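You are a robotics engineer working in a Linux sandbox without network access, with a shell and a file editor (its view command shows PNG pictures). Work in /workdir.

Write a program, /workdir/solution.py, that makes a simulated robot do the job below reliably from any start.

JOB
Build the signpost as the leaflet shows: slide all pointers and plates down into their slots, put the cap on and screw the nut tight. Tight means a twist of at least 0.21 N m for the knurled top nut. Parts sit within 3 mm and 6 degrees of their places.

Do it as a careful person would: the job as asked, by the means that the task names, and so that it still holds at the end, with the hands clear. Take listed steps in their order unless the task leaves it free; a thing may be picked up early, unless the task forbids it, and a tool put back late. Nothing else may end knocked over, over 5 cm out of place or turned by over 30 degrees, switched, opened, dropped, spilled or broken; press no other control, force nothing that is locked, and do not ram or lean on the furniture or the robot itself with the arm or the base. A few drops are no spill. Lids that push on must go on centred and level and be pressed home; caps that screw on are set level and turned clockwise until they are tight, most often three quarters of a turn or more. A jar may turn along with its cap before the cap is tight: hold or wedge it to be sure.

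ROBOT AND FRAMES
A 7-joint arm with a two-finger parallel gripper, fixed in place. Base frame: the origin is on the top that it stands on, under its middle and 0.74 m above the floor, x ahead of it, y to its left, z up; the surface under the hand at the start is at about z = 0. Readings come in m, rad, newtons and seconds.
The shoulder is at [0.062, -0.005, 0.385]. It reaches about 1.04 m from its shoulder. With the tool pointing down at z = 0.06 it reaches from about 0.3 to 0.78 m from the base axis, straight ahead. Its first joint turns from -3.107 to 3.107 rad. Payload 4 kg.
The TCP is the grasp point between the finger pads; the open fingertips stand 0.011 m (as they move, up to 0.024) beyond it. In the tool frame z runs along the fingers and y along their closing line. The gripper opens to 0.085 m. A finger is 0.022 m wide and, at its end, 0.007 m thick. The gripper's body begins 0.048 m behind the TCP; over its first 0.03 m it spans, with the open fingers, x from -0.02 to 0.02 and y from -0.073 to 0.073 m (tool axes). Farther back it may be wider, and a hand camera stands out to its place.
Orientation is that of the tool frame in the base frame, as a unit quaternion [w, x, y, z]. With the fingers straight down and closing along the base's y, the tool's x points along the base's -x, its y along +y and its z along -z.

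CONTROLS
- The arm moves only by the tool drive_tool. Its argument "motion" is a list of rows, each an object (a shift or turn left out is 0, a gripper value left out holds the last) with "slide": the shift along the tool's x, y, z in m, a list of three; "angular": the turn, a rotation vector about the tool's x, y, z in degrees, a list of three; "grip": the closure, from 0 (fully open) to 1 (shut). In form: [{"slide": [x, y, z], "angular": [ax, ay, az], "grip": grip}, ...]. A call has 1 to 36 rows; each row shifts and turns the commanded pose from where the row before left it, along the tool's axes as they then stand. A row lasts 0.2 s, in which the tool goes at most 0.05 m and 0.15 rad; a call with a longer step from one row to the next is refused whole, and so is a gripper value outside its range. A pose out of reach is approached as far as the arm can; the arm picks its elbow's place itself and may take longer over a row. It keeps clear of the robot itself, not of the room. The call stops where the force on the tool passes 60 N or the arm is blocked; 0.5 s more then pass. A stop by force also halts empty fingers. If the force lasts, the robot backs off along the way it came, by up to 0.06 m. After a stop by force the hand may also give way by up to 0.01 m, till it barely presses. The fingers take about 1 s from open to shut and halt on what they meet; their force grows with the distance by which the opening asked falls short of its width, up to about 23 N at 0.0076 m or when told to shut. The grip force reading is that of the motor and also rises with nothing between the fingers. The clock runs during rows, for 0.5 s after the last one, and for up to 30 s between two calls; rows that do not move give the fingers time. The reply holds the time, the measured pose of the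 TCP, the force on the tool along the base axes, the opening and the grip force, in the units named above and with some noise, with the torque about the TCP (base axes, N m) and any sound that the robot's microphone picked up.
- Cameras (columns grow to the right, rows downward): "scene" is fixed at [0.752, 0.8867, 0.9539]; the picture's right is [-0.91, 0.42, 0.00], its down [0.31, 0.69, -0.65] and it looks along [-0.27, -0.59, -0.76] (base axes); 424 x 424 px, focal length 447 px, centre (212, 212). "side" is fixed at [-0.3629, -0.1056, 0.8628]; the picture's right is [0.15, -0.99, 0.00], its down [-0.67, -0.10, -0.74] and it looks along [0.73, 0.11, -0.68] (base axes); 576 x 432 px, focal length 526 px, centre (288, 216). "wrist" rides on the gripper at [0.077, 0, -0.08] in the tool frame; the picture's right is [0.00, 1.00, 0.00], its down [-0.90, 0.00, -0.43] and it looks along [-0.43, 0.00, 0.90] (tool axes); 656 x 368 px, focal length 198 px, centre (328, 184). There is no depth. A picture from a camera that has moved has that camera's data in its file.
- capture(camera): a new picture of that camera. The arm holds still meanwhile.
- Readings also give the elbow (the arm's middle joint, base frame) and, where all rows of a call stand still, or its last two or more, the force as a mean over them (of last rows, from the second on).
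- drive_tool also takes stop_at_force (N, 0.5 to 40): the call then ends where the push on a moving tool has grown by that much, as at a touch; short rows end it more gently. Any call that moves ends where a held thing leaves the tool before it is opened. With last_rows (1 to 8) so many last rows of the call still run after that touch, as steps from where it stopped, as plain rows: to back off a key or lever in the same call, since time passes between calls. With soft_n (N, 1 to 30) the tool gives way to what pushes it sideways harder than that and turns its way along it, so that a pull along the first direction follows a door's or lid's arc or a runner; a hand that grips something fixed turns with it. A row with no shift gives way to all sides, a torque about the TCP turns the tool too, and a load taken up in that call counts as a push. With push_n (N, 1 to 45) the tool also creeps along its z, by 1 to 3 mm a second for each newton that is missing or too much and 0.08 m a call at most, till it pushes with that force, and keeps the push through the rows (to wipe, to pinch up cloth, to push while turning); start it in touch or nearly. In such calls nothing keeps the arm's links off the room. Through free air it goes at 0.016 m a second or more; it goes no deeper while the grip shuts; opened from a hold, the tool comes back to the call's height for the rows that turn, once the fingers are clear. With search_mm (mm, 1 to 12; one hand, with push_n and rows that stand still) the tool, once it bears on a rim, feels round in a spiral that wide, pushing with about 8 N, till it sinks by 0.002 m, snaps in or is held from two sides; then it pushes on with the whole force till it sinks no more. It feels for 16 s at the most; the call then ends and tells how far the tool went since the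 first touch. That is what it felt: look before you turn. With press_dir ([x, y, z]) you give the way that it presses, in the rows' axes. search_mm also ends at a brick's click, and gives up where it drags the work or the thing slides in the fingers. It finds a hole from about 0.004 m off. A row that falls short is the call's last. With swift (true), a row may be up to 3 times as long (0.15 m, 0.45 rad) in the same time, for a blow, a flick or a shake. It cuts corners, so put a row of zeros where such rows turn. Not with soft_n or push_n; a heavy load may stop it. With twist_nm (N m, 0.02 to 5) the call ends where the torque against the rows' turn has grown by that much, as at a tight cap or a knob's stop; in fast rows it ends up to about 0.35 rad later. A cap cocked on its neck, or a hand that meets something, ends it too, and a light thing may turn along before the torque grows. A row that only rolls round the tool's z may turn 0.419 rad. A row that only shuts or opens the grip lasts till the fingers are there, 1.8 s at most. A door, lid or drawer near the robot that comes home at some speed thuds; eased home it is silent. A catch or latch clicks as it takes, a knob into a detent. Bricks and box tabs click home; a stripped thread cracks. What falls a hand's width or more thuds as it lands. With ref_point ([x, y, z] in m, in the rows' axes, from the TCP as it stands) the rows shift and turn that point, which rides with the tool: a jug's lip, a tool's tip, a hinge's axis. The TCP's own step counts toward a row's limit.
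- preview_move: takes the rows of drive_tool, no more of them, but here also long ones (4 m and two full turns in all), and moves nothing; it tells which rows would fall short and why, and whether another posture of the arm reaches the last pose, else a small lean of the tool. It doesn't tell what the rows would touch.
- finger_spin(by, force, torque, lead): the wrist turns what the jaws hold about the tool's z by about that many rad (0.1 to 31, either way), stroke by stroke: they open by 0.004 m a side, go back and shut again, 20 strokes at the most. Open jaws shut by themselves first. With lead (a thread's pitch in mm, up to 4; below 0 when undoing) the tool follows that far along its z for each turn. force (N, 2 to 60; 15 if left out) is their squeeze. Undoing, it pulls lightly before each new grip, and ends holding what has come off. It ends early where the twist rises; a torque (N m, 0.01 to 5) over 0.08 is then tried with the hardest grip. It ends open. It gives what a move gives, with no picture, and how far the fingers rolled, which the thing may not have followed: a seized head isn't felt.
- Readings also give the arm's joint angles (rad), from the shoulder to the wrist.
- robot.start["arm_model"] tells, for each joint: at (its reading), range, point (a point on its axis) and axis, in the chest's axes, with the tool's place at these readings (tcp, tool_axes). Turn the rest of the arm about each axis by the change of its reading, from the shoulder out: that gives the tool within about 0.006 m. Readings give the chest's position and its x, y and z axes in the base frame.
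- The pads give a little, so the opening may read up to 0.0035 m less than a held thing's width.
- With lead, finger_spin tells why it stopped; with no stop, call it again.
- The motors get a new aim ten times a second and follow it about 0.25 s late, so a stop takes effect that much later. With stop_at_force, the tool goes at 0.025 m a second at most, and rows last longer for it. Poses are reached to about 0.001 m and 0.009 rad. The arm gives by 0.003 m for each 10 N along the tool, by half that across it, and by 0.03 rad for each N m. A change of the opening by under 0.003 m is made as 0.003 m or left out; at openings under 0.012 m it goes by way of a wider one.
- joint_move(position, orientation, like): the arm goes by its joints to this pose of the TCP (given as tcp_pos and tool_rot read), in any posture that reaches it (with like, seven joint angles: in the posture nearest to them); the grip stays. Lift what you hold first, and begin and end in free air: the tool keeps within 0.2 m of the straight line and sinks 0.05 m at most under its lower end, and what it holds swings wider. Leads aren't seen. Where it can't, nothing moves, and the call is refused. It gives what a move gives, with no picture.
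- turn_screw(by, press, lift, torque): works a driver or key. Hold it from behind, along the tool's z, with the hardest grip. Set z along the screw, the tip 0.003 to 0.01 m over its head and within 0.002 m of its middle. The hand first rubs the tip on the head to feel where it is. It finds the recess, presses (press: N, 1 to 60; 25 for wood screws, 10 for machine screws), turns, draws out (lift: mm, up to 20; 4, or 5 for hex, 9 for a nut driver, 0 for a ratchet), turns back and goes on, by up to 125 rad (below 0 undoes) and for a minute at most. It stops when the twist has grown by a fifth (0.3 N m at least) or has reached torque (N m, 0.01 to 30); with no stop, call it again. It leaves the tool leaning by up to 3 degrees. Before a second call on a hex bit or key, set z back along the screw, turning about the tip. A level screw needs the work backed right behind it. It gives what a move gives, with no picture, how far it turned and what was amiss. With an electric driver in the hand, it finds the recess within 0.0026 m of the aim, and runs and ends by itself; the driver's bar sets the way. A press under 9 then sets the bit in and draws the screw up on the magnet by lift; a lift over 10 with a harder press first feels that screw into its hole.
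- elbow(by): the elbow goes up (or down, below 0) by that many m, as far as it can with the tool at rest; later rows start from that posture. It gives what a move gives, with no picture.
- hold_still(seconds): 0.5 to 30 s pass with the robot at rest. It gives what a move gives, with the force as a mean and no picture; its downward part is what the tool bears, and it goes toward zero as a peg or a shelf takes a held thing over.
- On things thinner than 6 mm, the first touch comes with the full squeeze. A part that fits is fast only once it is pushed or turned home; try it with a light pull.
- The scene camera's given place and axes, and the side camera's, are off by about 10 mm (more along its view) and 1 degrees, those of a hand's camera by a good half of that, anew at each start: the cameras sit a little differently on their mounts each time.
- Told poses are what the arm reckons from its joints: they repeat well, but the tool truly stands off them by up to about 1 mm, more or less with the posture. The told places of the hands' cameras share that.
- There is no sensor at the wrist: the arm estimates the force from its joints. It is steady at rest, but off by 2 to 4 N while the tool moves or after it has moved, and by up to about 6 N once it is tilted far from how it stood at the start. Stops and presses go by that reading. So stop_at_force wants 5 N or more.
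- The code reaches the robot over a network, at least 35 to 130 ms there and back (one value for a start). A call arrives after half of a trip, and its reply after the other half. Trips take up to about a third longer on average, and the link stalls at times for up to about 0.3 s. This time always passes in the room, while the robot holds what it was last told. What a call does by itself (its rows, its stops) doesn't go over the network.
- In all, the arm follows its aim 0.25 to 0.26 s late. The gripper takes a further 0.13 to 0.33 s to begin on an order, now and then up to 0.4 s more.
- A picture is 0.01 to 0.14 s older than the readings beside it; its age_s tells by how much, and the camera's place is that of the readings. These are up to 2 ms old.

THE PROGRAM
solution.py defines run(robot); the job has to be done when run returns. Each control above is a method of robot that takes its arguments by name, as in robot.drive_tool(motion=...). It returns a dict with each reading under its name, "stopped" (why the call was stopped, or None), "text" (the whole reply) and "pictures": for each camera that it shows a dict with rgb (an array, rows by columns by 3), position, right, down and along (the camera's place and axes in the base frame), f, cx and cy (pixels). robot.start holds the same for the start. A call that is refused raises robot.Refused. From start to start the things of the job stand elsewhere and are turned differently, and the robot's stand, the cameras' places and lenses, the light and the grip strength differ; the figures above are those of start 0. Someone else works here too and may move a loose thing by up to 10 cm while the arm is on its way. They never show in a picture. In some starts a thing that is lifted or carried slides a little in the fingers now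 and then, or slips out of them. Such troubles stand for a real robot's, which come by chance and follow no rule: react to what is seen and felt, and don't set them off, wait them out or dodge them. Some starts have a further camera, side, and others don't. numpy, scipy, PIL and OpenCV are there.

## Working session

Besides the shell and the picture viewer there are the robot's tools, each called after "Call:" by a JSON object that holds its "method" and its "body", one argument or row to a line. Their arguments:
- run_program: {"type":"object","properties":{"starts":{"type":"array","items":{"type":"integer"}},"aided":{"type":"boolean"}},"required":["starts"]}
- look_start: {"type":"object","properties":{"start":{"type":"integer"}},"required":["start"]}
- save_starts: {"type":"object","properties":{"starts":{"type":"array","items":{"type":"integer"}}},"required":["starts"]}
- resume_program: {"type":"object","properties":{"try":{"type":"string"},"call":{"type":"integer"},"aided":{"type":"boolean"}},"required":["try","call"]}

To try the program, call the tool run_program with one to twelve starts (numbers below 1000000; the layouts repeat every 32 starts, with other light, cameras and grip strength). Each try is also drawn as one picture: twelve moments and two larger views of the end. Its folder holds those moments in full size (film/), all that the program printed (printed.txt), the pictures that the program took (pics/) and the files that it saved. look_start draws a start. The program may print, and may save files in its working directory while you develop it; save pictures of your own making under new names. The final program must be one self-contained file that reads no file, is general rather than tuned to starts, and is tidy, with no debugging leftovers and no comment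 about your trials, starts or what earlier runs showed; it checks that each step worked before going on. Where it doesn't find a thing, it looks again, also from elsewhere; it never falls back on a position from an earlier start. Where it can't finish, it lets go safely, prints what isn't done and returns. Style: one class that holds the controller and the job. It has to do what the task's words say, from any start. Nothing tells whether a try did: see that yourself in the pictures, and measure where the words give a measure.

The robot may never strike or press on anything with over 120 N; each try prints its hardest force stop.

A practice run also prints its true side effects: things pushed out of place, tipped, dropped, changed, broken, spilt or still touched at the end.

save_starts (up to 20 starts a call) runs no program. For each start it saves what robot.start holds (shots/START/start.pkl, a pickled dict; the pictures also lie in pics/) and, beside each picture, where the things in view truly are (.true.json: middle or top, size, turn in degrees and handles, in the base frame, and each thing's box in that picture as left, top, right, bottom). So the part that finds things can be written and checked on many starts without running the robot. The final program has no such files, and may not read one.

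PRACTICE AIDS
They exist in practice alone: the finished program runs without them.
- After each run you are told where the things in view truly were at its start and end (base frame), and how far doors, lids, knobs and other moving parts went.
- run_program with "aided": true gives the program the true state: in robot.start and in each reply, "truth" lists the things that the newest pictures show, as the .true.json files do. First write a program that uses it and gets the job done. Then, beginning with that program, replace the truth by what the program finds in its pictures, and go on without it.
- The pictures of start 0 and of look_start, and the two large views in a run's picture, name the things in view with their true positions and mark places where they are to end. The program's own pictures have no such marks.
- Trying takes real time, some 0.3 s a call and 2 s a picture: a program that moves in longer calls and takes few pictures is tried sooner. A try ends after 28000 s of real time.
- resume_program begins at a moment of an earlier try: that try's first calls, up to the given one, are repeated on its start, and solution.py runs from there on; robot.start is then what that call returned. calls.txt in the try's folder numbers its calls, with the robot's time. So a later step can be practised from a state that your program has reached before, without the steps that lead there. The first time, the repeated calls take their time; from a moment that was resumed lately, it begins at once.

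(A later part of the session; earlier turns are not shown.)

```bash
cd /workdir && cat src/c_vision.py src/d_arm.py
```

```text
# ---------------------------------------------------------------- pictures

def make_view(picture):
    """A picture with its camera, and a mask of the pixels that count."""
    rgb = picture['rgb'].astype(np.float32)
    pose = frame([picture['right'], picture['down'], picture['along']], picture['position'])
    return SimpleNamespace(rgb=rgb, told=pose, pose=pose, focal=picture['f'], tool=None,
                           centre=np.array([picture['cx'] - 0.5, picture['cy'] - 0.5]),
                           clear=np.ones(rgb.shape[:2], np.float32), maps={})


def project(view, points):
    local = apply(inverse(view.pose), points)
    depth = local[..., 2:]
    return np.where(depth > 0.005, local[..., :2] / np.maximum(depth, 0.005) * view.focal + view.centre, -1e4)


def lookup(image, pixels):
    """The image's values at these pixels, zero outside it."""
    flat = pixels.reshape(-1, 2).astype(np.float32)
    padded = np.resize(flat, (len(flat) // 1024 + 1, 1024, 2))
    values = cv2.remap(image, padded, None, cv2.INTER_LINEAR)
    return values.reshape(-1, *image.shape[2:])[:len(flat)].reshape(*pixels.shape[:-1], *image.shape[2:])


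def paint(mask, view, point_sets, value):
    """Fill the outlines of convex point sets into a mask."""
    for points in point_sets:
        depth = apply(inverse(view.pose), points)[:, 2] - 0.01
        ahead, behind = points[depth > 0], points[depth <= 0]
        share = depth[depth > 0, None] / (depth[depth > 0, None] - depth[depth <= 0])
        cuts = ahead[:, None] + share[..., None] * (behind - ahead[:, None])
        if len(ahead):
            pixels = project(view, np.vstack([ahead, cuts.reshape(-1, 3)]))
            cv2.fillConvexPoly(mask, cv2.convexHull(np.round(pixels * 16).astype(np.int32)), value, shift=4)
    return mask


def tints(view):
    """Per pixel: redness, blueness and brightness (log ratios), measured against the wood in the picture."""
    if 'tints' not in view.maps:
        level = np.log(view.rgb + 8)
        red, green, blue = level.transpose(2, 0, 1)
        wood = level[(red > green + 0.1) & (green > blue + 0.15) & (view.clear > 0)]
        wood = wood if len(wood) > 500 else level.reshape(-1, 3)
        red, green, blue = (level - np.median(wood[wood[:, 1] >= np.median(wood[:, 1])], axis=0)).transpose(2, 0, 1)
        view.maps['tints'] = np.dstack([red - green, blue - green, green])
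    return view.maps['tints']


def ramp(value, low, high):
    return np.clip((value - low) / (high - low), 0, 1)


# Colours, as tests on a pixel's redness r, blueness b and brightness v.
COLOURS = {
    'green': lambda r, b, v: ramp(r + 0.4 * b, -0.15, -0.3) * ramp(b, 0.3, 0.15) * ramp(r, -0.1, -0.22),
    'blue': lambda r, b, v: ramp(b - r, 0.55, 0.85) * ramp(b, 0.35, 0.5) * ramp(r, 0.05, -0.1),
    'pink': lambda r, b, v: ramp(r, 0.08, 0.25) * ramp(b - 0.25 * r, 0.15, 0.3),
    'red': lambda r, b, v: ramp(r + 0.5 * b, 0.2, 0.38) * ramp(b - 0.25 * r, 0.22, 0.1) * ramp(b, -0.5, -0.35),
    'yellow': lambda r, b, v: ramp(b, -0.25, -0.5) * ramp(r + 0.3 * b, 0.08, -0.02) * ramp(r, -0.25, -0.15),
    'orange': lambda r, b, v: ramp(b, -0.22, -0.45) * ramp(r + 0.25 * b, 0.1, 0.2) * ramp(r + 0.5 * b, 0.5, 0.35),
    'brown': lambda r, b, v: (ramp(r, -0.05, 0.03) * ramp(b, -0.5, -0.35) * ramp(r + 0.5 * b, 0.32, 0.22)
                              * ramp(v - r, -0.4, -1.1)),
    'black': lambda r, b, v: ramp(v, -0.3, -0.55) * ramp(b - r, 0.15, 0.35) * ramp(b, 0.52, 0.42) * ramp(b, 0.05, 0.15),
    'white': lambda r, b, v: ramp(v, -0.75, -0.45) * ramp(b - r, 0.1, 0.25) * ramp(b - r, 0.8, 0.65) * ramp(r, 0.1, 0),
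    'walnut': lambda r, b, v: ramp(r + 0.6 * b - 0.15 * v, 0.04, 0.17) * ramp(np.hypot(r - 0.1, b), 0.3, 0.2),
    'dark': lambda r, b, v: ramp(v, -0.2, -0.5) * ramp(b - r, 0.4, 0.6) * ramp(b - r, 1.25, 1.05),
    'grey': lambda r, b, v: ramp(v, -0.7, -0.4) * ramp(b - r, 0.2, 0.4)}


def shade(view, name):
    """How much each pixel looks like this colour, 0 to 1."""
    if name not in view.maps:
        like = COLOURS[name](*tints(view).transpose(2, 0, 1))
        if name == 'brown':                     # brown wood is all around, but only the pointer bears letters
            like = 0.5 * like + 2 * brown_lettering(view)
        view.maps[name] = (like * view.clear).astype(np.float32)
    return view.maps[name]


def brown_lettering(view):
    """How much each pixel looks like white print on a dark, warm ground."""
    red, blue, bright = cv2.GaussianBlur(tints(view), (0, 0), 0.7).transpose(2, 0, 1)
    disc = cv2.getStructuringElement(cv2.MORPH_ELLIPSE, (13, 13))
    paler, brighter = (cv2.morphologyEx(level, cv2.MORPH_TOPHAT, disc) for level in (blue - red, bright))
    ground = cv2.morphologyEx(red, cv2.MORPH_CLOSE, disc)
    return (ramp(paler, 0.1, 0.3) * ramp(brighter, 0.15, 0.4) * ramp(bright - brighter, -0.35, -0.55)
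            * ramp(ground, 0, 0.06) * ramp(ground, 0.45, 0.35) * ramp(blue - red, -0.15, 0.05))


def slopes(view):
    """The colour gradient's structure tensor (xx, xy, yy), squashed so that every clear edge counts alike."""
    if 'slopes' not in view.maps:
        smooth = cv2.GaussianBlur(np.sqrt(view.rgb), (0, 0), 1.0)
        dx, dy = (cv2.Sobel(smooth, -1, *order, scale=1 / 8) for order in ((1, 0), (0, 1)))
        tensor = np.dstack([(dx * dx).sum(2), (dx * dy).sum(2), (dy * dy).sum(2)])
        view.maps['slopes'] = tensor / (tensor[..., :1] + tensor[..., 2:] + 0.3) * view.clear[..., None]
    return view.maps['slopes']


def seen_edges(view, shape, pose, screens=()):
    """The shape's edge points that this view shows: in its own frame, as pixels, and the edges' normals."""
    eye = view.pose[:3, 3]
    if not len(shape.points):                   # a round shape has no edges but its outline
        pixels = project(view, apply(pose, shape.corners[0]))
        ring = cv2.convexHull(pixels.astype(np.float32), returnPoints=False).ravel()
        normals = unit(pixels[np.roll(ring, 1)] - pixels[np.roll(ring, -1)])[:, ::-1] * [1, -1]
        shown = lookup(view.clear, pixels[ring]) > 0.99
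        return shape.corners[0][ring][shown], pixels[ring][shown], normals[shown]
    points = apply(pose, shape.points)
    pixels = project(view, points)
    along = project(view, points + shape.along @ pose[:3, :3].T * 1e-3) - pixels
    scale = view.focal * 1e-3 / np.linalg.norm(points - eye, axis=1)
    shown = (lookup(view.clear, pixels) > 0.99) & (np.linalg.norm(along, axis=1) > 0.1 * scale)
    for other, place in [(shape, pose), *screens]:
        shown &= ~blocked(other, place, eye, points, 0.997)
    return shape.points[shown], pixels[shown], unit(along[shown])[:, ::-1] * [1, -1]


def edge_match(view, shape, pose, poses, screens=()):
    """For poses near the given one: the share of the shape's edges that lie on edges of the picture."""
    own, _, normals = seen_edges(view, shape, pose, screens)
    if len(own) < 8:
        return np.zeros(len(poses))
    tensor = lookup(slopes(view), project(view, apply_each(poses, own)))
    nx, ny = normals.T
    across = tensor[..., 0] * nx * nx + 2 * tensor[..., 1] * nx * ny + tensor[..., 2] * ny * ny
    return (1.5 * across - 0.5 * (tensor[..., 0] + tensor[..., 2])).mean(1)


def profiles(image, pixels, normals, offsets):
    """The image along each normal, smoothed a little along the edge."""
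    sideways = normals[:, None, None, ::-1] * [1, -1] * np.array([-0.8, 0, 0.8])[:, None]
    return lookup(image, pixels[:, None, None] + normals[:, None, None] * offsets[:, None, None] + sideways).mean(2)


def peak(strength, offsets, span):
    """Per row, the offset and the height of the strongest peak, with near ones preferred."""
    inner = strength[:, 1:-1]
    crest = (inner >= strength[:, :-2]) & (inner >= strength[:, 2:])
    best = (inner * crest * np.exp(-0.5 * (offsets[1:-1] / span) ** 2)).argmax(1) + 1
    before, at, after = (strength[np.arange(len(best)), best + k] for k in (-1, 0, 1))
    part = np.clip(0.5 * (before - after) / np.minimum(before - 2 * at + after, -1e-6), -1, 1)
    return offsets[best] + part * (offsets[1] - offsets[0]), at * crest.any(1)


def sharp_edges(view, shape, pose, span, screens=()):
    """Pair the shape's edge points with the picture's edges within span pixels: points, pixels, normals, weights."""
    own, pixels, normals = seen_edges(view, shape, pose, screens)
    offsets = np.arange(-span - 1, span + 1.01, 0.25)
    colours = profiles(view.rgb, pixels, normals, offsets)
    found, height = peak(np.linalg.norm(colours[:, 6:] - colours[:, :-6], axis=2), offsets[3:-3], span)
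    return own, pixels + normals * found[:, None], normals, ramp(height, 5, 30)


def misfit(view, pose, pairs):
    """The distances in pixels between the shape's edges at this pose and the edges they were paired with."""
    own, pixels, normals, _ = pairs
    return ((project(view, apply(pose, own)) - pixels) * normals).sum(1)


def adjust(errors, start, sigma, scale):
    """A few robust Gauss-Newton steps. errors(x) gives distances and their weights; x is held near 0 by sigma."""
    x = np.array(start, float)
    for _ in range(3):
        error, weight = errors(x)
        rates = np.array([(errors(x + 1e-6 * e)[0] - error) / 1e-6 for e in np.eye(len(x))])
        weight = weight / (1 + (error / scale) ** 2) ** 2 / (3 * scale) ** 2
        x -= np.linalg.solve((rates * weight) @ rates.T + np.diag(sigma ** -2.0),
                             rates @ (weight * error) + x / sigma ** 2)
    return x


def fit(shape, pose, views, sigma, spans, pair=sharp_edges, about=None, start=np.zeros(6)):
    """Move the shape onto its edges in the views. sigma says how far it may shift and turn in the frame 'about'."""
    about = pose if about is None else about
    rest = inverse(about) @ pose
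    sigma, step = np.maximum(sigma, 1e-6), start
    for span in spans:
        pairs = [pair(view, shape, about @ nudge(step) @ rest, span) for view in views]
        weights = np.concatenate([p[3] for p in pairs])

        def errors(x):
            moved = about @ nudge(x) @ rest
            return np.concatenate([misfit(v, moved, p) for v, p in zip(views, pairs)]), weights
        step = adjust(errors, step, sigma, 0.4 * span)
    return about @ nudge(step) @ rest


def grid_of(*ranges):
    """All combinations of values, from (half width, step) pairs."""
    axes = [np.arange(-round(half / step), round(half / step) + 1) * step for half, step in ranges]
    return np.stack(np.meshgrid(*axes, indexing='ij'), -1).reshape(-1, len(axes))


def post_in(view, guess, reach, headings):
    """The post's pose as this one view has it, and how well it matches."""
    best = (-1, guess)
    pixel = (view.pose[2, 3] - POST_TOP) / view.focal
    offsets = grid_of((reach, pixel), (reach, pixel))
    for degrees in headings:
        pose = guess @ turn('z', degrees)
        poses = np.tile(pose, (len(offsets), 1, 1))
        poses[:, :2, 3] += offsets
        match = edge_match(view, POST, pose, poses)
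        best = max(best, (match.max(), poses[match.argmax()]), key=lambda b: b[0])
    return best[1], best[0]


def post_sites(views):
    """Places on the table that look like the post's dark foot under its bright top, best first."""
    cell = 0.005
    ground = np.dstack(np.meshgrid(np.arange(-0.2, 0.85, cell), np.arange(-0.85, 0.85, cell)))
    radius = np.hypot(*np.meshgrid(*[np.arange(-20, 21) * cell] * 2))

    def ring(view, name, level, low, high):
        kernel = ((radius >= low) & (radius < high)).astype(np.float32)
        plan = lookup(shade(view, name), project(view, np.insert(ground, 2, level, axis=2)))
        return cv2.filter2D(plan, -1, kernel / kernel.sum())

    total = 0
    for view in views:
        foot = ring(view, 'dark', 0.008, 0.02, 0.05) - 1.5 * ring(view, 'dark', 0.008, 0.07, 0.09)
        top = ring(view, 'grey', POST_TOP, 0, 0.018) - ring(view, 'grey', POST_TOP, 0.03, 0.05)
        votes = np.clip(foot, 0, 1) * (0.3 + np.clip(cv2.dilate(top, np.ones((3, 3))), 0, 1))
        total = total + votes * 0.3 + cv2.dilate(votes, np.ones((9, 9))) ** 2
    total[np.linalg.norm(ground, axis=2) < 0.18] = 0
    sites = []
    for _ in range(4):
        cell_at = np.unravel_index(total.argmax(), total.shape)
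        sites.append((ground[cell_at], total[cell_at]))
        total[np.linalg.norm(ground - ground[cell_at], axis=2) < 0.1] = 0
    return sites


def calibrate(views, guess):
    """From views all round the post: the hand camera's correction, the post's pose, and how well they match."""
    ways = [[post_in(view, guess @ turn('z', side), 0.014, (-4, -2, 0, 2, 4)) for view in views]
            for side in (0, 90, 180, 270)]
    alone = [pose for pose, _ in max(ways, key=lambda way: sum(match for _, match in way))]
    guess, x = alone[0], np.zeros(9)

    def post_at(x):
        for view in views:
            view.pose = view.told @ nudge(x[:6])
        return guess @ nudge([x[6], x[7], 0, 0, 0, x[8]])

    top = POST.points[POST.points[:, 2] > 0.1][::4]
    marks = [project(view, apply(pose, top)) for view, pose in zip(views, alone)]

    def mark_errors(x):
        points = apply(post_at(x), top)
        error = np.concatenate([(project(view, points) - mark).ravel() for view, mark in zip(views, marks)])
        return error, np.ones(len(error))
    sigma = np.array([0.006, 0.006, 0.006, 0.01, 0.01, 0.01, 0.02, 0.02, 0.1])
    for scale in (20, 5, 2):
        x = adjust(mark_errors, x, sigma, scale)
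    for span in (3, 3, 2, 1.5, 1.2, 1.2):
        pairs = [sharp_edges(view, POST, post_at(x), span) for view in views]
        weights = np.concatenate([p[3] for p in pairs])
        x = adjust(lambda x: (np.concatenate([misfit(view, post_at(x), p) for view, p in zip(views, pairs)]), weights),
                   x, sigma, 0.4 * span)
    post = post_at(x)
    return nudge(x[:6]), post, np.mean([edge_match(view, POST, post, post[None])[0] for view in views])


def surround(view, shape, pose):
    """Points, in the shape's frame, that this view shows just outside its outline."""
    own, _, normals = seen_edges(view, shape, pose)
    points, eye = apply(pose, own), view.pose[:3, 3]
    width = 0.002 + 2 * np.linalg.norm(points - eye, axis=1, keepdims=True) / view.focal
    both = np.vstack([points + side * width * (normals @ view.pose[:3, :2].T) for side in (1, -1)])
    return apply(inverse(pose), both[~blocked(shape, pose, eye, both, np.inf)])


def shown_size(view, shape, pose):
    """How large the view shows the shape: the root of its unhidden area in pixels."""
    pixels = project(view, apply(pose, shape.core))
    share = lookup(view.clear, pixels).mean()
    if share < 0.3 or np.abs(pixels).max() > 3000:
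        return 0
    return share * np.sqrt(cv2.contourArea(cv2.convexHull(pixels.astype(np.float32))) + 0.5 * np.ptp(pixels, axis=0).max())


def best_views(views, shape, pose, count):
    sizes = [shown_size(view, shape, pose) for view in views]
    return [views[k] for k in np.argsort(sizes)[::-1][:count] if sizes[k] > 0]


def contrast(views, shape, colour, pose, poses):
    """For poses near the given one: how much more the shape has of the colour than its surround."""
    sums = np.zeros((2, 2, len(poses)))
    for view in views:
        weight = np.sqrt(shown_size(view, shape, pose))
        for side, points in enumerate((shape.core, surround(view, shape, pose))):
            if len(points):
                pixels = project(view, apply_each(poses, points))
                sums[side] += [weight * lookup(image, pixels).mean(1) for image in (shade(view, colour), view.clear)]
    inside, outside = sums[:, 0] / (sums[:, 1] + 0.3)
    return inside - outside


def likeness(views, shape, colour, pose):
    """How well the views show the shape at this pose, by its colour and by its edges (about 1 at best)."""
    if not views:
        return 0
    edges = np.average([edge_match(view, shape, pose, pose[None])[0] for view in views],
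                       weights=[shown_size(view, shape, pose) + 1e-6 for view in views])
    return 0.5 * (contrast(views, shape, colour, pose, pose[None])[0] + edges)


def climb(score, about, own, sigma, chance):
    """The step for which the pose about @ step @ own scores best, from ever narrower random steps."""
    mean, spread = np.zeros(6), np.array(sigma, float)
    for _ in range(8):
        steps = mean + spread * chance.normal(size=(150, 6))
        steps[0] = mean
        value = score(about @ nudge(mean) @ own, about @ nudges(steps) @ own) - 0.004 * ((steps / sigma) ** 2).sum(1)
        best = steps[np.argsort(value)[-15:]]
        mean, spread = best.mean(0), 0.7 * np.sqrt(((best - mean) ** 2).mean(0)) + 0.15 * spread
    return mean


def sites(views, name, post, count):
    """Places and headings on the table where the views show the thing's colour in about its size, best first."""
    _, (length, width), levels, _ = KINDS[kind_of(name)]
    cell = 0.005
    ground = np.dstack(np.meshgrid(*[np.arange(-half, half, cell) for half in BENCH]))
    found = seen = 0
    for view in views:
        for level in levels:
            if level not in view.maps:
                view.maps[level] = project(view, apply(post, np.insert(ground, 2, level, axis=2))).astype(np.float32)
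            found = found + lookup(shade(view, colour_of(name)), view.maps[level])
            seen = seen + lookup(view.clear, view.maps[level])
    plan = found / (seen + 0.5)
    reach = int((np.hypot(length, width) / 2 + 0.03) / cell)
    x, y = np.meshgrid(*[np.arange(-reach, reach + 1) * cell] * 2)
    headings, votes = np.arange(0, 180, 10), []
    for angle in np.radians(headings):
        out = np.maximum(np.abs(x * np.cos(angle) + y * np.sin(angle)) - length / 2,
                         np.abs(y * np.cos(angle) - x * np.sin(angle)) - width / 2)
        inner, outer = out < 0, (out > 0.012) & (out < 0.03)
        votes.append(cv2.filter2D(plan, -1, inner / inner.sum() - outer / outer.sum(), borderType=cv2.BORDER_CONSTANT))
    votes, found = np.array(votes), []
    for _ in range(count):
        k, row, column = np.unravel_index(votes.argmax(), votes.shape)
        if votes[k, row, column] < max(0.03, 0.3 * found[0][1] if found else 0):
            break
        found.append((post @ shift(*ground[row, column]) @ turn('z', headings[k]), votes[k, row, column]))
        votes[:, np.linalg.norm(ground - ground[row, column], axis=2) < 0.25 * length + 0.02] = 0
    return [site for site, _ in found]


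def polish(views, name, pose):
    """The thing's pose on the edges near this pose, and its likeness there."""
    shape, _, _, rests = KINDS[kind_of(name)]
    near = best_views(views, shape, pose, 5)
    if not near:
        return 0, pose
    way = max(rests, key=lambda way: abs(way.pose[2, :3] @ pose[2, :3]))
    sigma = np.r_[0.008, 0.008, way.sigma[0], [way.sigma[1:].max()] * 2, 0.1]
    pose = fit(shape, pose, near[:3], sigma, (4, 3, 2, 1.5), about=shift(*apply(pose, way.middle)))
    return likeness(near, shape, colour_of(name), pose), pose


def place_at(views, name, site, chance):
    """The thing's likeliest pose near a site, and its likeness there."""
    shape, (length, width), _, rests = KINDS[kind_of(name)]
    colour, tries = colour_of(name), []
    for way in rests:
        for degrees in (0, 180) if length > width else (0, 45):
            about = site @ turn('z', degrees) @ shift(*apply(way.pose, way.middle))
            own = inverse(about) @ site @ turn('z', degrees) @ way.pose
            near = best_views(views, shape, about @ own, 5)
            if near:
                sigma = np.r_[0.006 + 0.08 * length, 0.008 + 0.3 * width, way.sigma, 0.08 + 0.003 / length + 0.1 * width / length]
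                step = climb(lambda pose, poses: contrast(near, shape, colour, pose, poses), about, own, sigma, chance)
                score, pose = polish(near, name, about @ nudge(step) @ own)
                tries.append((score - 0.03 * (way is not rests[0]), pose, way))
    if not tries:
        return 0, None
    score, pose, way = max(tries, key=lambda t: t[0])
    if kind_of(name) == 'pointer':              # its two ends look much alike
        middle = shift(*way.middle)
        ends = [pose @ middle @ turn('y', end) @ shift(x) @ inverse(middle) @ turn('x', end)
                for end in (0, 180) for x in (-0.024, -0.012, 0, 0.012, 0.024)]
        return max((polish(views, name, end) for end in ends), key=lambda t: t[0])
    return score, pose


def find(views, name, post, chance, hints=()):
    """The thing's likeliest pose on the table, and its likeness there. The hints are further sites to try."""
    return max((place_at(views, name, site, chance) for site in [*hints, *sites(views, name, post, 3)]),
               key=lambda t: t[0], default=(0, None))


def without(views, shape, pose, outside=False):
    """The views with this shape blanked out, or all that lies outside it."""
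    cut = []
    for view in views:
        mask = paint(np.zeros(view.clear.shape, np.uint8), view, [apply(pose, c) for c in shape.corners], 1)
        keep = 1 - cv2.dilate(1 - mask if outside else mask, np.ones((3, 3)))
        tints(view)
        maps = {key: image for key, image in view.maps.items() if key == 'tints' or not isinstance(key, str)}
        cut.append(SimpleNamespace(**{**vars(view), 'clear': view.clear * keep, 'maps': maps}))
    return cut


def reads_upright(views, name, pose):
    """How much better a pointer's words match the right way up than upside down, at this pose."""
    words = np.zeros((60, 520), np.uint8)
    cv2.putText(words, WORDS[name], (10, 40), cv2.FONT_HERSHEY_SIMPLEX, 1.2, 255, 4, cv2.LINE_AA)
    left, _, width, _ = cv2.boundingRect(words)
    patterns = [cv2.GaussianBlur(cv2.resize(words[:, left:left + width].astype(np.float32), size,
                                            interpolation=cv2.INTER_AREA), (0, 0), 2)
                for size in product((276, 284, 292), (46, 53, 60))]
    total = 0
    for view in best_views(views, POINTER, pose, 3):
        side = 1 if apply(inverse(pose), view.pose[:3, 3])[1] > 0 else -1
        x, z = np.meshgrid(np.arange(25, 188, 0.5)[::-side], np.arange(18, -18, -0.5))
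        pixels = project(view, apply(pose, np.dstack([x, np.full(x.shape, 2 * side), z]) / 1000))
        face = lookup(view.rgb, pixels)[..., 1]
        ink = np.abs(face - np.median(face)) * lookup(view.clear, pixels)
        up, down = (max(cv2.matchTemplate(ink[::way, ::way].copy(), pattern, cv2.TM_CCOEFF_NORMED).max()
                        for pattern in patterns) for way in (1, -1))
        total += max(up, down) ** 2 * (up - down)
    return total


# ---------------------------------------------------------------- the arm

def arm_model(start):
    """The joints' axes at the start's readings, in the base frame, and what the closed-form solver needs."""
    told = start['arm_model']
    chest = frame(start['chest axes'], start['chest position'])
    axes = unit(np.array(told['axis']) @ chest[:3, :3].T)
    arm = SimpleNamespace(at=np.array(told['at']), limits=np.array(told['range']), points=apply(chest, told['point']),
                          axes=axes, cross=np.array([np.cross(np.eye(3), a) for a in axes]),
                          tool=chest @ frame(told['tool_axes'], told['tcp']))
    tool, joints, _ = forward(arm, np.zeros(7))
    arm.shoulder = np.r_[joints[0, 0, :2], joints[0, 1, 2]]
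    arm.upper, arm.fore, arm.hand = np.diff(np.r_[joints[0, [1, 3, 5], 2], tool[0, 2, 3]])
    arm.upright = tool[0, :3, :3]
    return arm


def forward(arm, angles):
    """For rows of joint angles: the tool's poses, and the joints' points and axes."""
    change = np.atleast_2d(angles) - arm.at
    moved = np.tile(np.eye(4), (len(change), 1, 1))
    points, axes = np.empty((2, len(change), 7, 3))
    for j, (point, cross) in enumerate(zip(arm.points, arm.cross)):
        points[:, j] = moved[:, :3, :3] @ point + moved[:, :3, 3]
        axes[:, j] = moved[:, :3, :3] @ arm.axes[j]
        angle = change[:, j, None, None]
        moved[:, :3, :3] = moved[:, :3, :3] @ (np.eye(3) + np.sin(angle) * cross + (1 - np.cos(angle)) * cross @ cross)
        moved[:, :3, 3] = points[:, j] - moved[:, :3, :3] @ point
    return moved @ arm.tool, points, axes


def settle(arm, poses, angles, steps=8):
    """The joint angles near the given ones that reach the poses, and by how far they miss."""
    angles = np.atleast_2d(angles).copy()
    for _ in range(steps):
        tool, points, axes = forward(arm, angles)
        twist = Rotation.from_matrix(poses[..., :3, :3] @ tool[:, :3, :3].transpose(0, 2, 1)).as_rotvec()
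        error = np.c_[poses[..., :3, 3] - tool[:, :3, 3], 0.3 * twist]
        rates = np.concatenate([np.cross(axes, tool[:, None, :3, 3] - points), 0.3 * axes], 2)
        pull = np.linalg.solve(rates.transpose(0, 2, 1) @ rates + 1e-4 * np.eye(6), error[..., None])
        angles += np.clip((rates @ pull)[..., 0], -0.3, 0.3)
    return angles, np.linalg.norm(error, axis=1)


def postures(arm, poses, swivel, flip):
    """Closed-form joint angles with the elbow swung out of the vertical by swivel, leaving out the small
    offsets of the links. flip (1 or -1) picks the wrist's side. Rows out of reach have a straight elbow."""
    reach = poses[:, :3, 3] - arm.hand * poses[:, :3, 2] - arm.shoulder
    length = np.linalg.norm(reach, axis=1)
    way = unit(reach)
    above = unit(UP - way * way[:, 2:])
    lift = np.arccos(np.clip((arm.upper ** 2 + length ** 2 - arm.fore ** 2) / (2 * arm.upper * length), -1, 1))
    aside = np.cos(swivel)[:, None] * above + np.sin(swivel)[:, None] * np.cross(way, above)
    upper = np.cos(lift)[:, None] * way + np.sin(lift)[:, None] * aside
    ahead = np.where((upper[:, :2] * way[:, :2]).sum(1) < 0, -1, 1)
    first, second = np.arctan2(ahead * upper[:, 1], ahead * upper[:, 0]), ahead * np.arccos(upper[:, 2].clip(-1, 1))
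    fore = Rotation.from_euler('ZY', np.c_[first, second]).inv().apply(unit(reach - arm.upper * upper))
    third, fourth = -np.arctan2(fore[:, 1], fore[:, 0]), np.arccos(fore[:, 2].clip(-1, 1))
    elbow = Rotation.from_euler('ZY', np.c_[first, second]) * Rotation.from_euler('ZY', np.c_[-third, fourth])
    wrist = elbow.inv().as_matrix() @ poses[:, :3, :3] @ arm.upright.T
    return np.c_[first, second, third, fourth, -np.arctan2(flip * wrist[:, 1, 2], flip * wrist[:, 0, 2]),
                 flip * np.arccos(wrist[:, 2, 2].clip(-1, 1)), -np.arctan2(flip * wrist[:, 2, 1], -flip * wrist[:, 2, 0])]


def strain(arm, angles):
    """How awkward postures are: 0 well inside the joints' ranges, infinite outside them."""
    room = np.minimum(angles - arm.limits[:, 0] - [0, 0, 0, 0.17, 0, 0, 0], arm.limits[:, 1] - angles)
    return np.where(room.min(-1) > 0.03, (np.maximum(0, 1 - room / 0.4) ** 2).sum(-1), np.inf)


def box(pose, low, high, name=None):
    """An obstacle: the box from low to high (mm) in the frame of the pose."""
    low, high = np.array(low) / 1000, np.array(high) / 1000
    return SimpleNamespace(local=inverse(pose @ shift(*(low + high) / 2)), half=(high - low) / 2, name=name)


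def gaps(balls, boxes):
    """For rows of balls: each row's least gap to any of the boxes, up to FAR."""
    def distance(points, obstacle):
        out = np.abs(apply(obstacle.local, points)) - obstacle.half
        return np.sqrt((np.maximum(out, 0) ** 2).sum(-1)) + np.minimum(out.max(-1), 0)
    middle = balls[..., :3].mean(1)
    size = (np.linalg.norm(balls[..., :3] - middle[:, None], axis=2) + balls[..., 3]).max(1)
    least = np.full(len(balls), FAR)
    for obstacle in boxes:
        near = distance(middle, obstacle) - size < least
        if near.any():
            least[near] = np.minimum(least[near], (distance(balls[near, :, :3], obstacle) - balls[near, :, 3]).min(1))
    return least


def carried(poses, balls):
    """Balls of the tool frame, placed at each of the poses."""
    centres = apply_each(poses, balls[:, :3])
    return np.concatenate([centres, np.broadcast_to(balls[:, 3:], (*centres.shape[:2], 1))], 2)


def arm_balls(points):
    """The arm as balls, from its joints' points; the first six are the upper arm and the elbow."""
    links = [(1, 3, s, 0.058) for s in (0.2, 0.36, 0.52, 0.68, 0.84)] + [(3, 5, 0, 0.072)]
    links += [(3, 5, s, 0.052) for s in (0.2, 0.4, 0.6, 0.8)] + [(5, 6, 0, 0.057)]
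    links += [(5, 6, s, 0.045) for s in (0.25, 0.5, 0.75)]
    a, b, share, radius = np.array(links).T
    centres = points[:, a.astype(int)] * (1 - share[:, None]) + points[:, b.astype(int)] * share[:, None]
    return np.concatenate([centres, np.broadcast_to(radius[:, None], (*centres.shape[:2], 1))], 2)


FAR = 0.08
ROBOT_STAND = [box(np.eye(4), (-105, -145, 0), (120, 225, 103)), box(np.eye(4), (-85, 145, 0), (-15, 215, 1500))]
ROBOT_COLUMN = box(np.eye(4), (5, -55, 0), (115, 55, 440))
TABLE = box(np.eye(4), (-3000, -3000, -1000), (3000, 3000, 0), 'table')
```

```bash
cd /workdir && cat src/e_ctrl.py src/f_look.py
```

```text
# ---------------------------------------------------------------- the controller and the job

BACK = 0.05                     # the hand's straight way to a part and away from it
LIFT = 0.045                    # a part's straight way up from the table
HOVER = 0.03                    # and down to the post
REGRASP = 4                     # what setting a part down to grasp it anew counts among the costs

Setback = RuntimeError          # a step did not work: the job looks again and takes another go at it


class SignpostBuilder:
    """The controller and the job."""

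    def __init__(self, robot):
        self.robot = robot
        self.arm = arm_model(robot.start)
        self.chance = np.random.default_rng(0)
        self.read(robot.start)
        self.aim = self.tool                    # the commanded pose
        self.mount = None                       # the hand camera's told place in the tool frame
        self.lens = np.eye(4)                   # from that told place to its true one
        self.post = None
        self.room = [TABLE]                     # what never moves, as boxes
        self.things = {}                        # where the other things were last seen
        self.done = []
        self.held = None                        # the part in the hand, its pose in the tool frame and its hold
        self.in_hand = None
        self.hold = None

    # ------------------------------------------------------------ moving

    def read(self, reply):
        w, x, y, z = reply['tool_rot']
        self.tool = frame(Rotation.from_quat([x, y, z, w]).as_matrix().T, reply['tcp_pos'])
        self.angles = np.array(reply['joint angles'])
        self.opening = reply['width']
        self.reply = reply
        return reply

    def drive(self, poses, step=0.02, **options):
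        """Go straight from pose to pose. Tells why the arm stopped short, or None."""
        rows, at = [], self.aim
        for goal in poses:
            change = step_of(inverse(at) @ goal)
            count = int(np.ceil(max(np.linalg.norm(change[:3]) / step, np.linalg.norm(change[3:]) / 0.1, 1)))
            rows += [at @ nudge(change * (k + 1) / count) for k in range(count)]
            at = goal
        for first in range(0, len(rows), 36):
            part = rows[first:first + 36]
            steps = [step_of(inverse(a) @ b) for a, b in zip([self.aim] + part, part)]
            motion = [{'slide': s[:3].tolist(), 'angular': np.degrees(s[3:]).tolist()} for s in steps]
            stopped = self.read(self.robot.drive_tool(motion=motion, **options))['stopped']
            if stopped or np.abs(step_of(inverse(part[-1]) @ self.tool) / [1, 1, 1, 8, 8, 8]).max() > 0.006:
                self.aim = self.tool
                return stopped or 'it fell short'
            self.aim = part[-1]
        return None

    def move(self, *poses, **options):
        """Drive through free air."""
        stopped = self.drive(poses, **options)
        if stopped:
            raise Setback(f'the arm stopped: {stopped}')

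    def set_fingers(self, opening):
        self.read(self.robot.drive_tool(motion=[{'grip': float(np.clip(1 - opening / 0.085, 0, 1))}]))

    def obstacles(self, without=(), things=None):
        boxes = list(self.room)
        for name, pose in (self.things if things is None else things).items():
            if name != self.held and name not in without:
                boxes += [box(pose, *bounds) for bounds in BULK[kind_of(name)]]
        return boxes

    def own_balls(self):
        """The hand and its load as balls in the tool frame."""
        balls = hand_balls(self.opening)
        return np.vstack([balls, carried(self.in_hand[None], BALLS[kind_of(self.held)])[0]]) if self.held else balls

    def arm_gap(self, angles, boxes, balls):
        """The least gap of the arm's links to the boxes, and of the hand's balls to the arm itself."""
        tool, points, _ = forward(self.arm, angles)
        links, hand = arm_balls(points), carried(tool, balls[::3])
        own = np.linalg.norm(hand[:, :, None, :3] - links[:, None, :9, :3], axis=3)
        own = (own - hand[:, :, None, 3] - links[:, None, :9, 3]).min((1, 2))
        return np.min([gaps(links[:, :10], boxes + ROBOT_STAND), gaps(links[:, 10:], boxes + ROBOT_STAND),
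                       gaps(links[:, 6:], [ROBOT_COLUMN]), own], 0)

    @staticmethod
    def hand_gap(poses, boxes, balls):
        return gaps(carried(poses, balls), boxes + ROBOT_STAND + [ROBOT_COLUMN])

    def posture_costs(self, chains):
        """For chains of tool poses that are driven in one posture: all postures' joint angles, and their costs."""
        count, length = chains.shape[:2]
        angles, costs = [], []
        for swivel, flip in product((0, 0.35, -0.35, 0.7, -0.7), (1, -1)):
            chain = postures(self.arm, chains.reshape(-1, 4, 4), np.full(count * length, swivel), flip)
            chain = chain.reshape(count, length, 7)
            jump = np.abs(np.diff(chain, axis=1, prepend=chain[:, :1])).max((1, 2))
            angles.append(chain)
            costs.append(np.where(jump < 1.2, strain(self.arm, chain).max(1), np.inf) + abs(swivel) + (flip < 0))
        return np.stack(angles, 1), np.stack(costs, 1)

    def reach_costs(self, chains, costs):
        """The costs of the chains with that of their best posture, not yet minding what the arm may meet."""
        costs = np.array(costs, float)
        open_ = np.isfinite(costs)
        if open_.any():
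            costs[open_] += self.posture_costs(chains[open_])[1].min(1)
        return costs

    def choose(self, chains, costs, boxes, balls, travel_cost=0.1):
        """The cheapest chain of tool poses that the arm can follow: its index and first joint angles, or None."""
        indices = np.flatnonzero(np.isfinite(costs))
        if not len(indices):
            return None
        angles, extra = self.posture_costs(chains[indices])
        total = extra + np.asarray(costs)[indices, None] + travel_cost * np.abs(angles[:, :, 0] - self.angles).max(2)
        order = np.argsort(total, axis=None)[:min(np.isfinite(total).sum(), 1200)]
        for first in range(0, len(order), 40):
            index, posture = np.unravel_index(order[first:first + 40], total.shape)
            exact, miss = settle(self.arm, chains[indices[index]].reshape(-1, 4, 4), angles[index, posture].reshape(-1, 7))
            fine = (miss < 5e-4) & np.isfinite(strain(self.arm, exact)) & (self.arm_gap(exact, boxes, balls) > 0.008)
            for k in np.flatnonzero(fine.reshape(len(index), -1).all(1)):
                return indices[index[k]], exact[k * chains.shape[1]]
        return None

    def route(self, goal):
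        """Joint angles to pass, from where the arm is to the goal, that keep it and its load clear of everything."""
        boxes, balls = self.obstacles(), self.own_balls()
        ends = np.array([self.angles, goal])

        def gap_at(angles):
            tool = forward(self.arm, angles)[0]
            return tool[:, :3, 3], np.minimum(self.hand_gap(tool, boxes, balls), self.arm_gap(angles, boxes, balls))
        end_places, end_gaps = gap_at(ends)

        def free(a, b):
            count = int(np.abs((b - a) * [3, 3, 2, 2, 1.2, 1.2, 0.6]).sum() / 0.08) + 2
            places, gap = gap_at(np.linspace(a, b, count))
            needed = end_gaps - 0.003 + 0.1 * np.linalg.norm(places[:, None] - end_places, axis=2)
            return (gap >= np.minimum(needed.min(1), 0.025)).all()

        def raised(angles, height):
            pose = forward(self.arm, angles)[0][0]
            outward = np.linalg.norm(pose[:2, 3]) - np.clip(np.linalg.norm(pose[:2, 3]), 0.4, 0.55)
            pose[:3, 3] += height * (UP - 1.5 * outward * unit(pose[:3, 3] * [1, 1, 0]))
            return np.clip(settle(self.arm, pose, angles, 5)[0][0], *(self.arm.limits + [0.05, -0.05]).T)

        if free(*ends):
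            return [goal]
        first, last = ([end] + [r for r in (raised(end, h) for h in (0.06, 0.12, 0.2, 0.3)) if free(end, r)]
                       for end in ends)
        for _, i, j in sorted((i + j, i, j) for i in range(len(first)) for j in range(len(last)))[1:]:
            if free(first[i], last[j]):
                return [first[i]][:i] + [last[j]][:j] + [goal]
        for attempt in range(150):
            via = (first[-1] + last[-1]) / 2 + self.chance.normal(size=7) * (0.15 + attempt * 0.006)
            if np.isfinite(strain(self.arm, via)) and free(first[-1], via) and free(via, last[-1]):
                return [first[-1], via, last[-1], goal]
        return None

    def travel(self, pose, corners):
        """Bring the tool to the pose, by way of these joint angles."""
        stops = [self.angles]
        for corner in corners:
            count = int(np.abs((corner - stops[-1]) * [1, 1, 1, 1, 0.7, 0.7, 0.4]).max() / 0.9) + 1
            stops += list(np.linspace(stops[-1], corner, count + 1)[1:])
        for k, angles in enumerate(stops[1:], 2):
            target = pose if k == len(stops) else forward(self.arm, angles)[0][0]
            x, y, z, w = Rotation.from_matrix(target[:3, :3]).as_quat().tolist()
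            try:
                reply = self.robot.joint_move(position=target[:3, 3].tolist(), orientation=[w, x, y, z],
                                              like=angles.tolist())
            except self.robot.Refused:
                return False
            self.read(reply)
            self.aim = self.tool if reply['stopped'] else target
            if reply['stopped']:
                raise Setback(f'the arm stopped: {reply["stopped"]}')
        return True

    def go_to_best(self, chains, costs, travel_cost=0.1):
        """Travel to the start of the cheapest of these chains that the arm can get to and follow. Gives its index."""
        costs = np.array(costs, float)
        for _ in range(6):
            choice = self.choose(chains, costs, self.obstacles(), self.own_balls(), travel_cost)
            if choice is None:
                break
            index, goal = choice
            corners = self.route(goal)
            if corners and self.travel(chains[index, 0], corners):
                return index
            costs[index] = np.inf
        raise Setback('no clear way for the arm')

    def go_to_free(self, poses, costs):
        clear = self.hand_gap(poses, self.obstacles(), self.own_balls()) > 0.025
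        return self.go_to_best(poses[:, None], np.where(clear, costs, np.inf), 0.3)

    # ------------------------------------------------------------ looking

    def look(self):
        """A picture of the hand's camera."""
        view = make_view(self.robot.capture(camera='wrist')['pictures']['wrist'])
        if self.mount is None:
            self.mount = inverse(self.tool) @ view.told
        view.tool = view.told @ inverse(self.mount)
        view.pose = view.told @ self.lens
        paint(view.clear, view, [apply(view.tool, part) for part in finger_outlines(self.opening)], 0)
        view.clear = cv2.erode(view.clear, np.ones((5, 5)) if self.post is not None else np.ones((25, 25)))
        return view

    def look_at(self, target, distance, dislike=None):
        """A picture of the target from about that distance. dislike gives a cost for each place of the camera."""
        eyes, costs = [], []
        for side, slant, stretch in product(range(0, 360, 20), (12, 25, 38, 50, 62), (1, 1.3, 1.7)):
            eyes.append(shift(*target) @ turn('z', side) @ turn('y', slant) @ shift(z=distance * stretch))
            costs.append(slant / 40 + 3 * (stretch - 1))
        eyes = np.array(eyes)
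        costs = costs + (dislike(eyes[:, :3, 3]) if dislike else np.zeros(len(eyes)))
        rolls = np.array([turn('x', 180) @ turn('z', roll) @ turn('x', -17) for roll in range(30, 360, 60)])
        poses = (eyes[:, None] @ rolls @ inverse(self.mount)).reshape(-1, 4, 4)
        self.go_to_free(poses, np.repeat(costs, len(rolls)) + np.arccos(-poses[:, 2, 2].clip(-1, 1)))
        return self.look()

    def look_closely(self, name, pose, earlier=()):
        """A picture that shows the thing's face unhidden, from another side than the earlier pictures."""
        shape, (length, _), _, rests = KINDS[kind_of(name)]
        middle, marks = apply(pose, rests[0].middle), apply(pose, shape.core[::3])
        face = {'pointer': pose[:3, 1], 'plate': pose[:3, 0]}.get(kind_of(name), UP)
        screens = [(POST, self.post), (ROBOT, np.eye(4))]
        screens += [(KINDS[kind_of(n)][0], p) for n, p in self.things.items() if n != name and n in STEPS]

        def dislike(eyes):
            ways = unit(eyes - middle)
            hidden = [np.any([blocked(s, p, eye, marks, 0.99) for s, p in screens], 0).mean() for eye in eyes]
            same = sum(np.maximum(0, 1 - np.linalg.norm(ways - unit(v.pose[:3, 3] - middle), axis=1) / 0.9)
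                       for v in earlier)
            return 6 * np.array(hidden) + 4 * np.maximum(0, 0.55 - np.abs(ways @ face)) + 4 * same
        return self.look_at(middle, 0.17 + 0.35 * length, dislike)

    def find_post(self):
        """Find the post, tell its front by the slots, and learn on it how the hand's camera truly sits."""
        views = [make_view(self.robot.capture(camera='scene')['pictures']['scene']), self.look()]
        roll = -np.sign(self.angles[6] + 1e-3) * np.radians(100)
        for _ in range(3):
            for place, votes in post_sites(views):
                if votes > 0.4 or (len(views) == 4 and votes > 0.05):
                    try:
                        return self.inspect_post(place)
                    except Setback:
                        self.room = [TABLE]
            angles = np.r_[self.angles[:6], np.clip(self.angles[6] + roll, -2.8, 2.8)]
            self.travel(forward(self.arm, angles)[0][0], [angles])
            views.append(self.look())
        raise Setback('the post was not found')

    def over_post(self, place, height, degrees):
        """Take the upright hand over a place, with its camera on the side of one of these bearings."""
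        poses = np.array([shift(*place[:2], height) @ turn('z', d) @ shift(x) @ turn('x', 180)
                          for x in (-0.02, 0.01) for d in degrees])
        self.go_to_free(poses, np.repeat([0, 0.5], len(degrees)))
        return self.look()

    def inspect_post(self, place):
        self.room = [TABLE, box(shift(*place), (-70, -70, 0), (70, 70, 255))]
        views = [self.over_post(place, 0.34, range(0, 360, 20))]
        post, match = post_in(views[0], shift(*place), 0.045, range(0, 360, 5))
        if match < 0.3:
            raise Setback('no post here')
        bearing = heading(self.aim)
        for offset in sorted((90, 180, 270), reverse=bool(self.angles[6] > 0)):
            try:
                views.append(self.over_post(post[:2, 3], 0.305, bearing + offset + np.array([0, 10, -10])))
            except Setback:
                continue
        views.append(self.over_post(post[:2, 3], 0.42, heading(self.aim) + np.array([0, 15, -15])))
        lens, post, match = calibrate(views, post)
        if match < 0.35:
            raise Setback('no post here')
        self.lens, self.post = lens, post
        wall = box(post, (-2000, 1000 * BENCH[1] - 10, 0), (2000, 1000, 2000))
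        self.room = [TABLE, wall] + [box(post, *bounds) for bounds in BULK['post']]
        return views

    def table_only(self, views, but=None):
        """The views with all blanked out that is known not to be the thing asked for, or a base of it."""
        views = without(without(views, ROBOT, np.eye(4)), POST, self.post)
        if but == 'leaflet':
            return views
        views = without(views, BENCH_TOP, self.post, outside=True)
        for name, pose in self.things.items():
            if name not in (but, self.held) and (kind_of(name) not in ('rack', 'stand') or kind_of(but) == 'rack'):
                views = without(views, KINDS[kind_of(name)][0], pose)
        return views

    def search(self, name, views):
        """The thing's pose in these views and its likeness there. Its last place and its neighbours give hints."""
        hints = [self.things[name] @ shift(*KINDS[kind_of(name)][3][0].middle)] if name in self.things else []
        if name in ('plate stand', 'house name plate') and not hints and 'snowflake plate' in self.things:
            apart = 0.045 if name == 'plate stand' else 0.09
            hints = [self.things['snowflake plate'] @ shift(0.005, side * apart) for side in (1, -1)]
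        across = 90 * (kind_of(name) in ('plate', 'stand'))
        hints = [shift(*hint[:2, 3]) @ turn('z', heading(hint) + across) for hint in hints]
        return find(self.table_only(views, name), name, self.post, self.chance, hints)

    def survey(self, views, names):
        """Look over both halves of the table, and note where these things are."""
        views = list(views)
        for side in sorted((-1, 1), key=lambda s: np.linalg.norm(apply(self.post, [s, 0, 0]) - self.tool[:3, 3])):
            try:
                views.append(self.look_at(apply(self.post, [0.3 * side, self.chance.uniform(-0.12, 0.02), 0]), 0.42))
            except Setback:
                continue
        for name in names:
            score, pose = self.search(name, views)
            if score > 0.25:
                self.things[name] = pose
            else:
                self.things.pop(name, None)
        return views

    def locate(self, name):
        """Measure a part's pose from close by, and look for it if it is not where it was."""
        for _ in range(4):
            if name in self.things:
                before = self.things[name]
                views = [self.look_closely(name, before)]
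                views.append(self.look_closely(name, before, views))
                score, pose = self.search(name, views)
                if score > 0.35:
                    if kind_of(name) == 'pointer' and abs(pose[2, 2]) > 0.7:
                        pose = pose @ turn('x', 180 * (pose[2, 2] < 0))
                    elif kind_of(name) == 'pointer':
                        pose = pose @ turn('x', 180 * (reads_upright(self.table_only(views, name), name, pose) < 0))
                    self.things[name] = pose
                    middle = KINDS[kind_of(name)][3][0].middle
                    if np.linalg.norm(apply(pose, middle) - apply(before, middle)) < 0.05:
                        return views
                    continue
            self.survey([], [name])
        raise Setback(f'the {name} was not found')

    def gauge(self):
        """Measure how the held part sits between the fingers. Gives the picture."""
        kind, view = kind_of(self.held), self.look()
        self.check_grip()
        shape = FINE.get(kind, KINDS[kind][0])
        pads = view.tool @ shift(z=0.006)
        own = inverse(pads) @ view.tool @ self.in_hand
        sigma = np.array([0.004, 0.0007, 0.004, 0.01, 0.1, 0.01])

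        def score(pose, poses):
            return contrast([view], shape, colour_of(self.held), pose, poses) + edge_match(view, shape, pose, poses)
        starts = [np.zeros(6)] + [climb(score, pads, own, sigma * wide, self.chance) for wide in (0.5, 1.5)]
        fits = [fit(shape, pads @ own, [view], sigma / 2, (3, 2, 1.5, 1.2), about=pads @ nudge(start) if 0 else pads,
                    start=start) for start in starts]
        scores = [score(pose, pose[None])[0] - 0.05 * (k > 0) for k, pose in enumerate(fits)]
        self.in_hand = inverse(view.tool) @ fits[np.argmax(scores)]
        return view

    def sight_post(self, view, guess):
        """Where this picture shows the post. The arm's own small errors make that differ with its posture."""
        screens = [(KINDS[kind_of(self.held)][0], view.tool @ self.in_hand)]
        screens += [(KINDS[kind_of(name)][0], self.things[name]) for name in self.done]
        return fit(POST, guess, [view], np.array([0.0006, 0.0006, 0, 0, 0, 0]), (2.5, 1.5, 1.2),
                   pair=lambda *given: sharp_edges(*given, screens))

    def height_in_slot(self, name):
        """How far above its seat a look shows the part, or None if it isn't on the post."""
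        shape, seat = KINDS[kind_of(name)][0], self.post @ seat_of(name)
        view = self.look_closely(name, seat)
        heights = np.arange(-0.002, rise_of(name), 0.001)
        poses = np.array([shift(z=h) @ seat for h in heights])
        scores = (contrast([view], shape, colour_of(name), seat, poses)
                  + edge_match(view, shape, seat, poses, [(POST, self.post)]))
        return heights[scores.argmax()] if scores.max() > 0.5 else None
```

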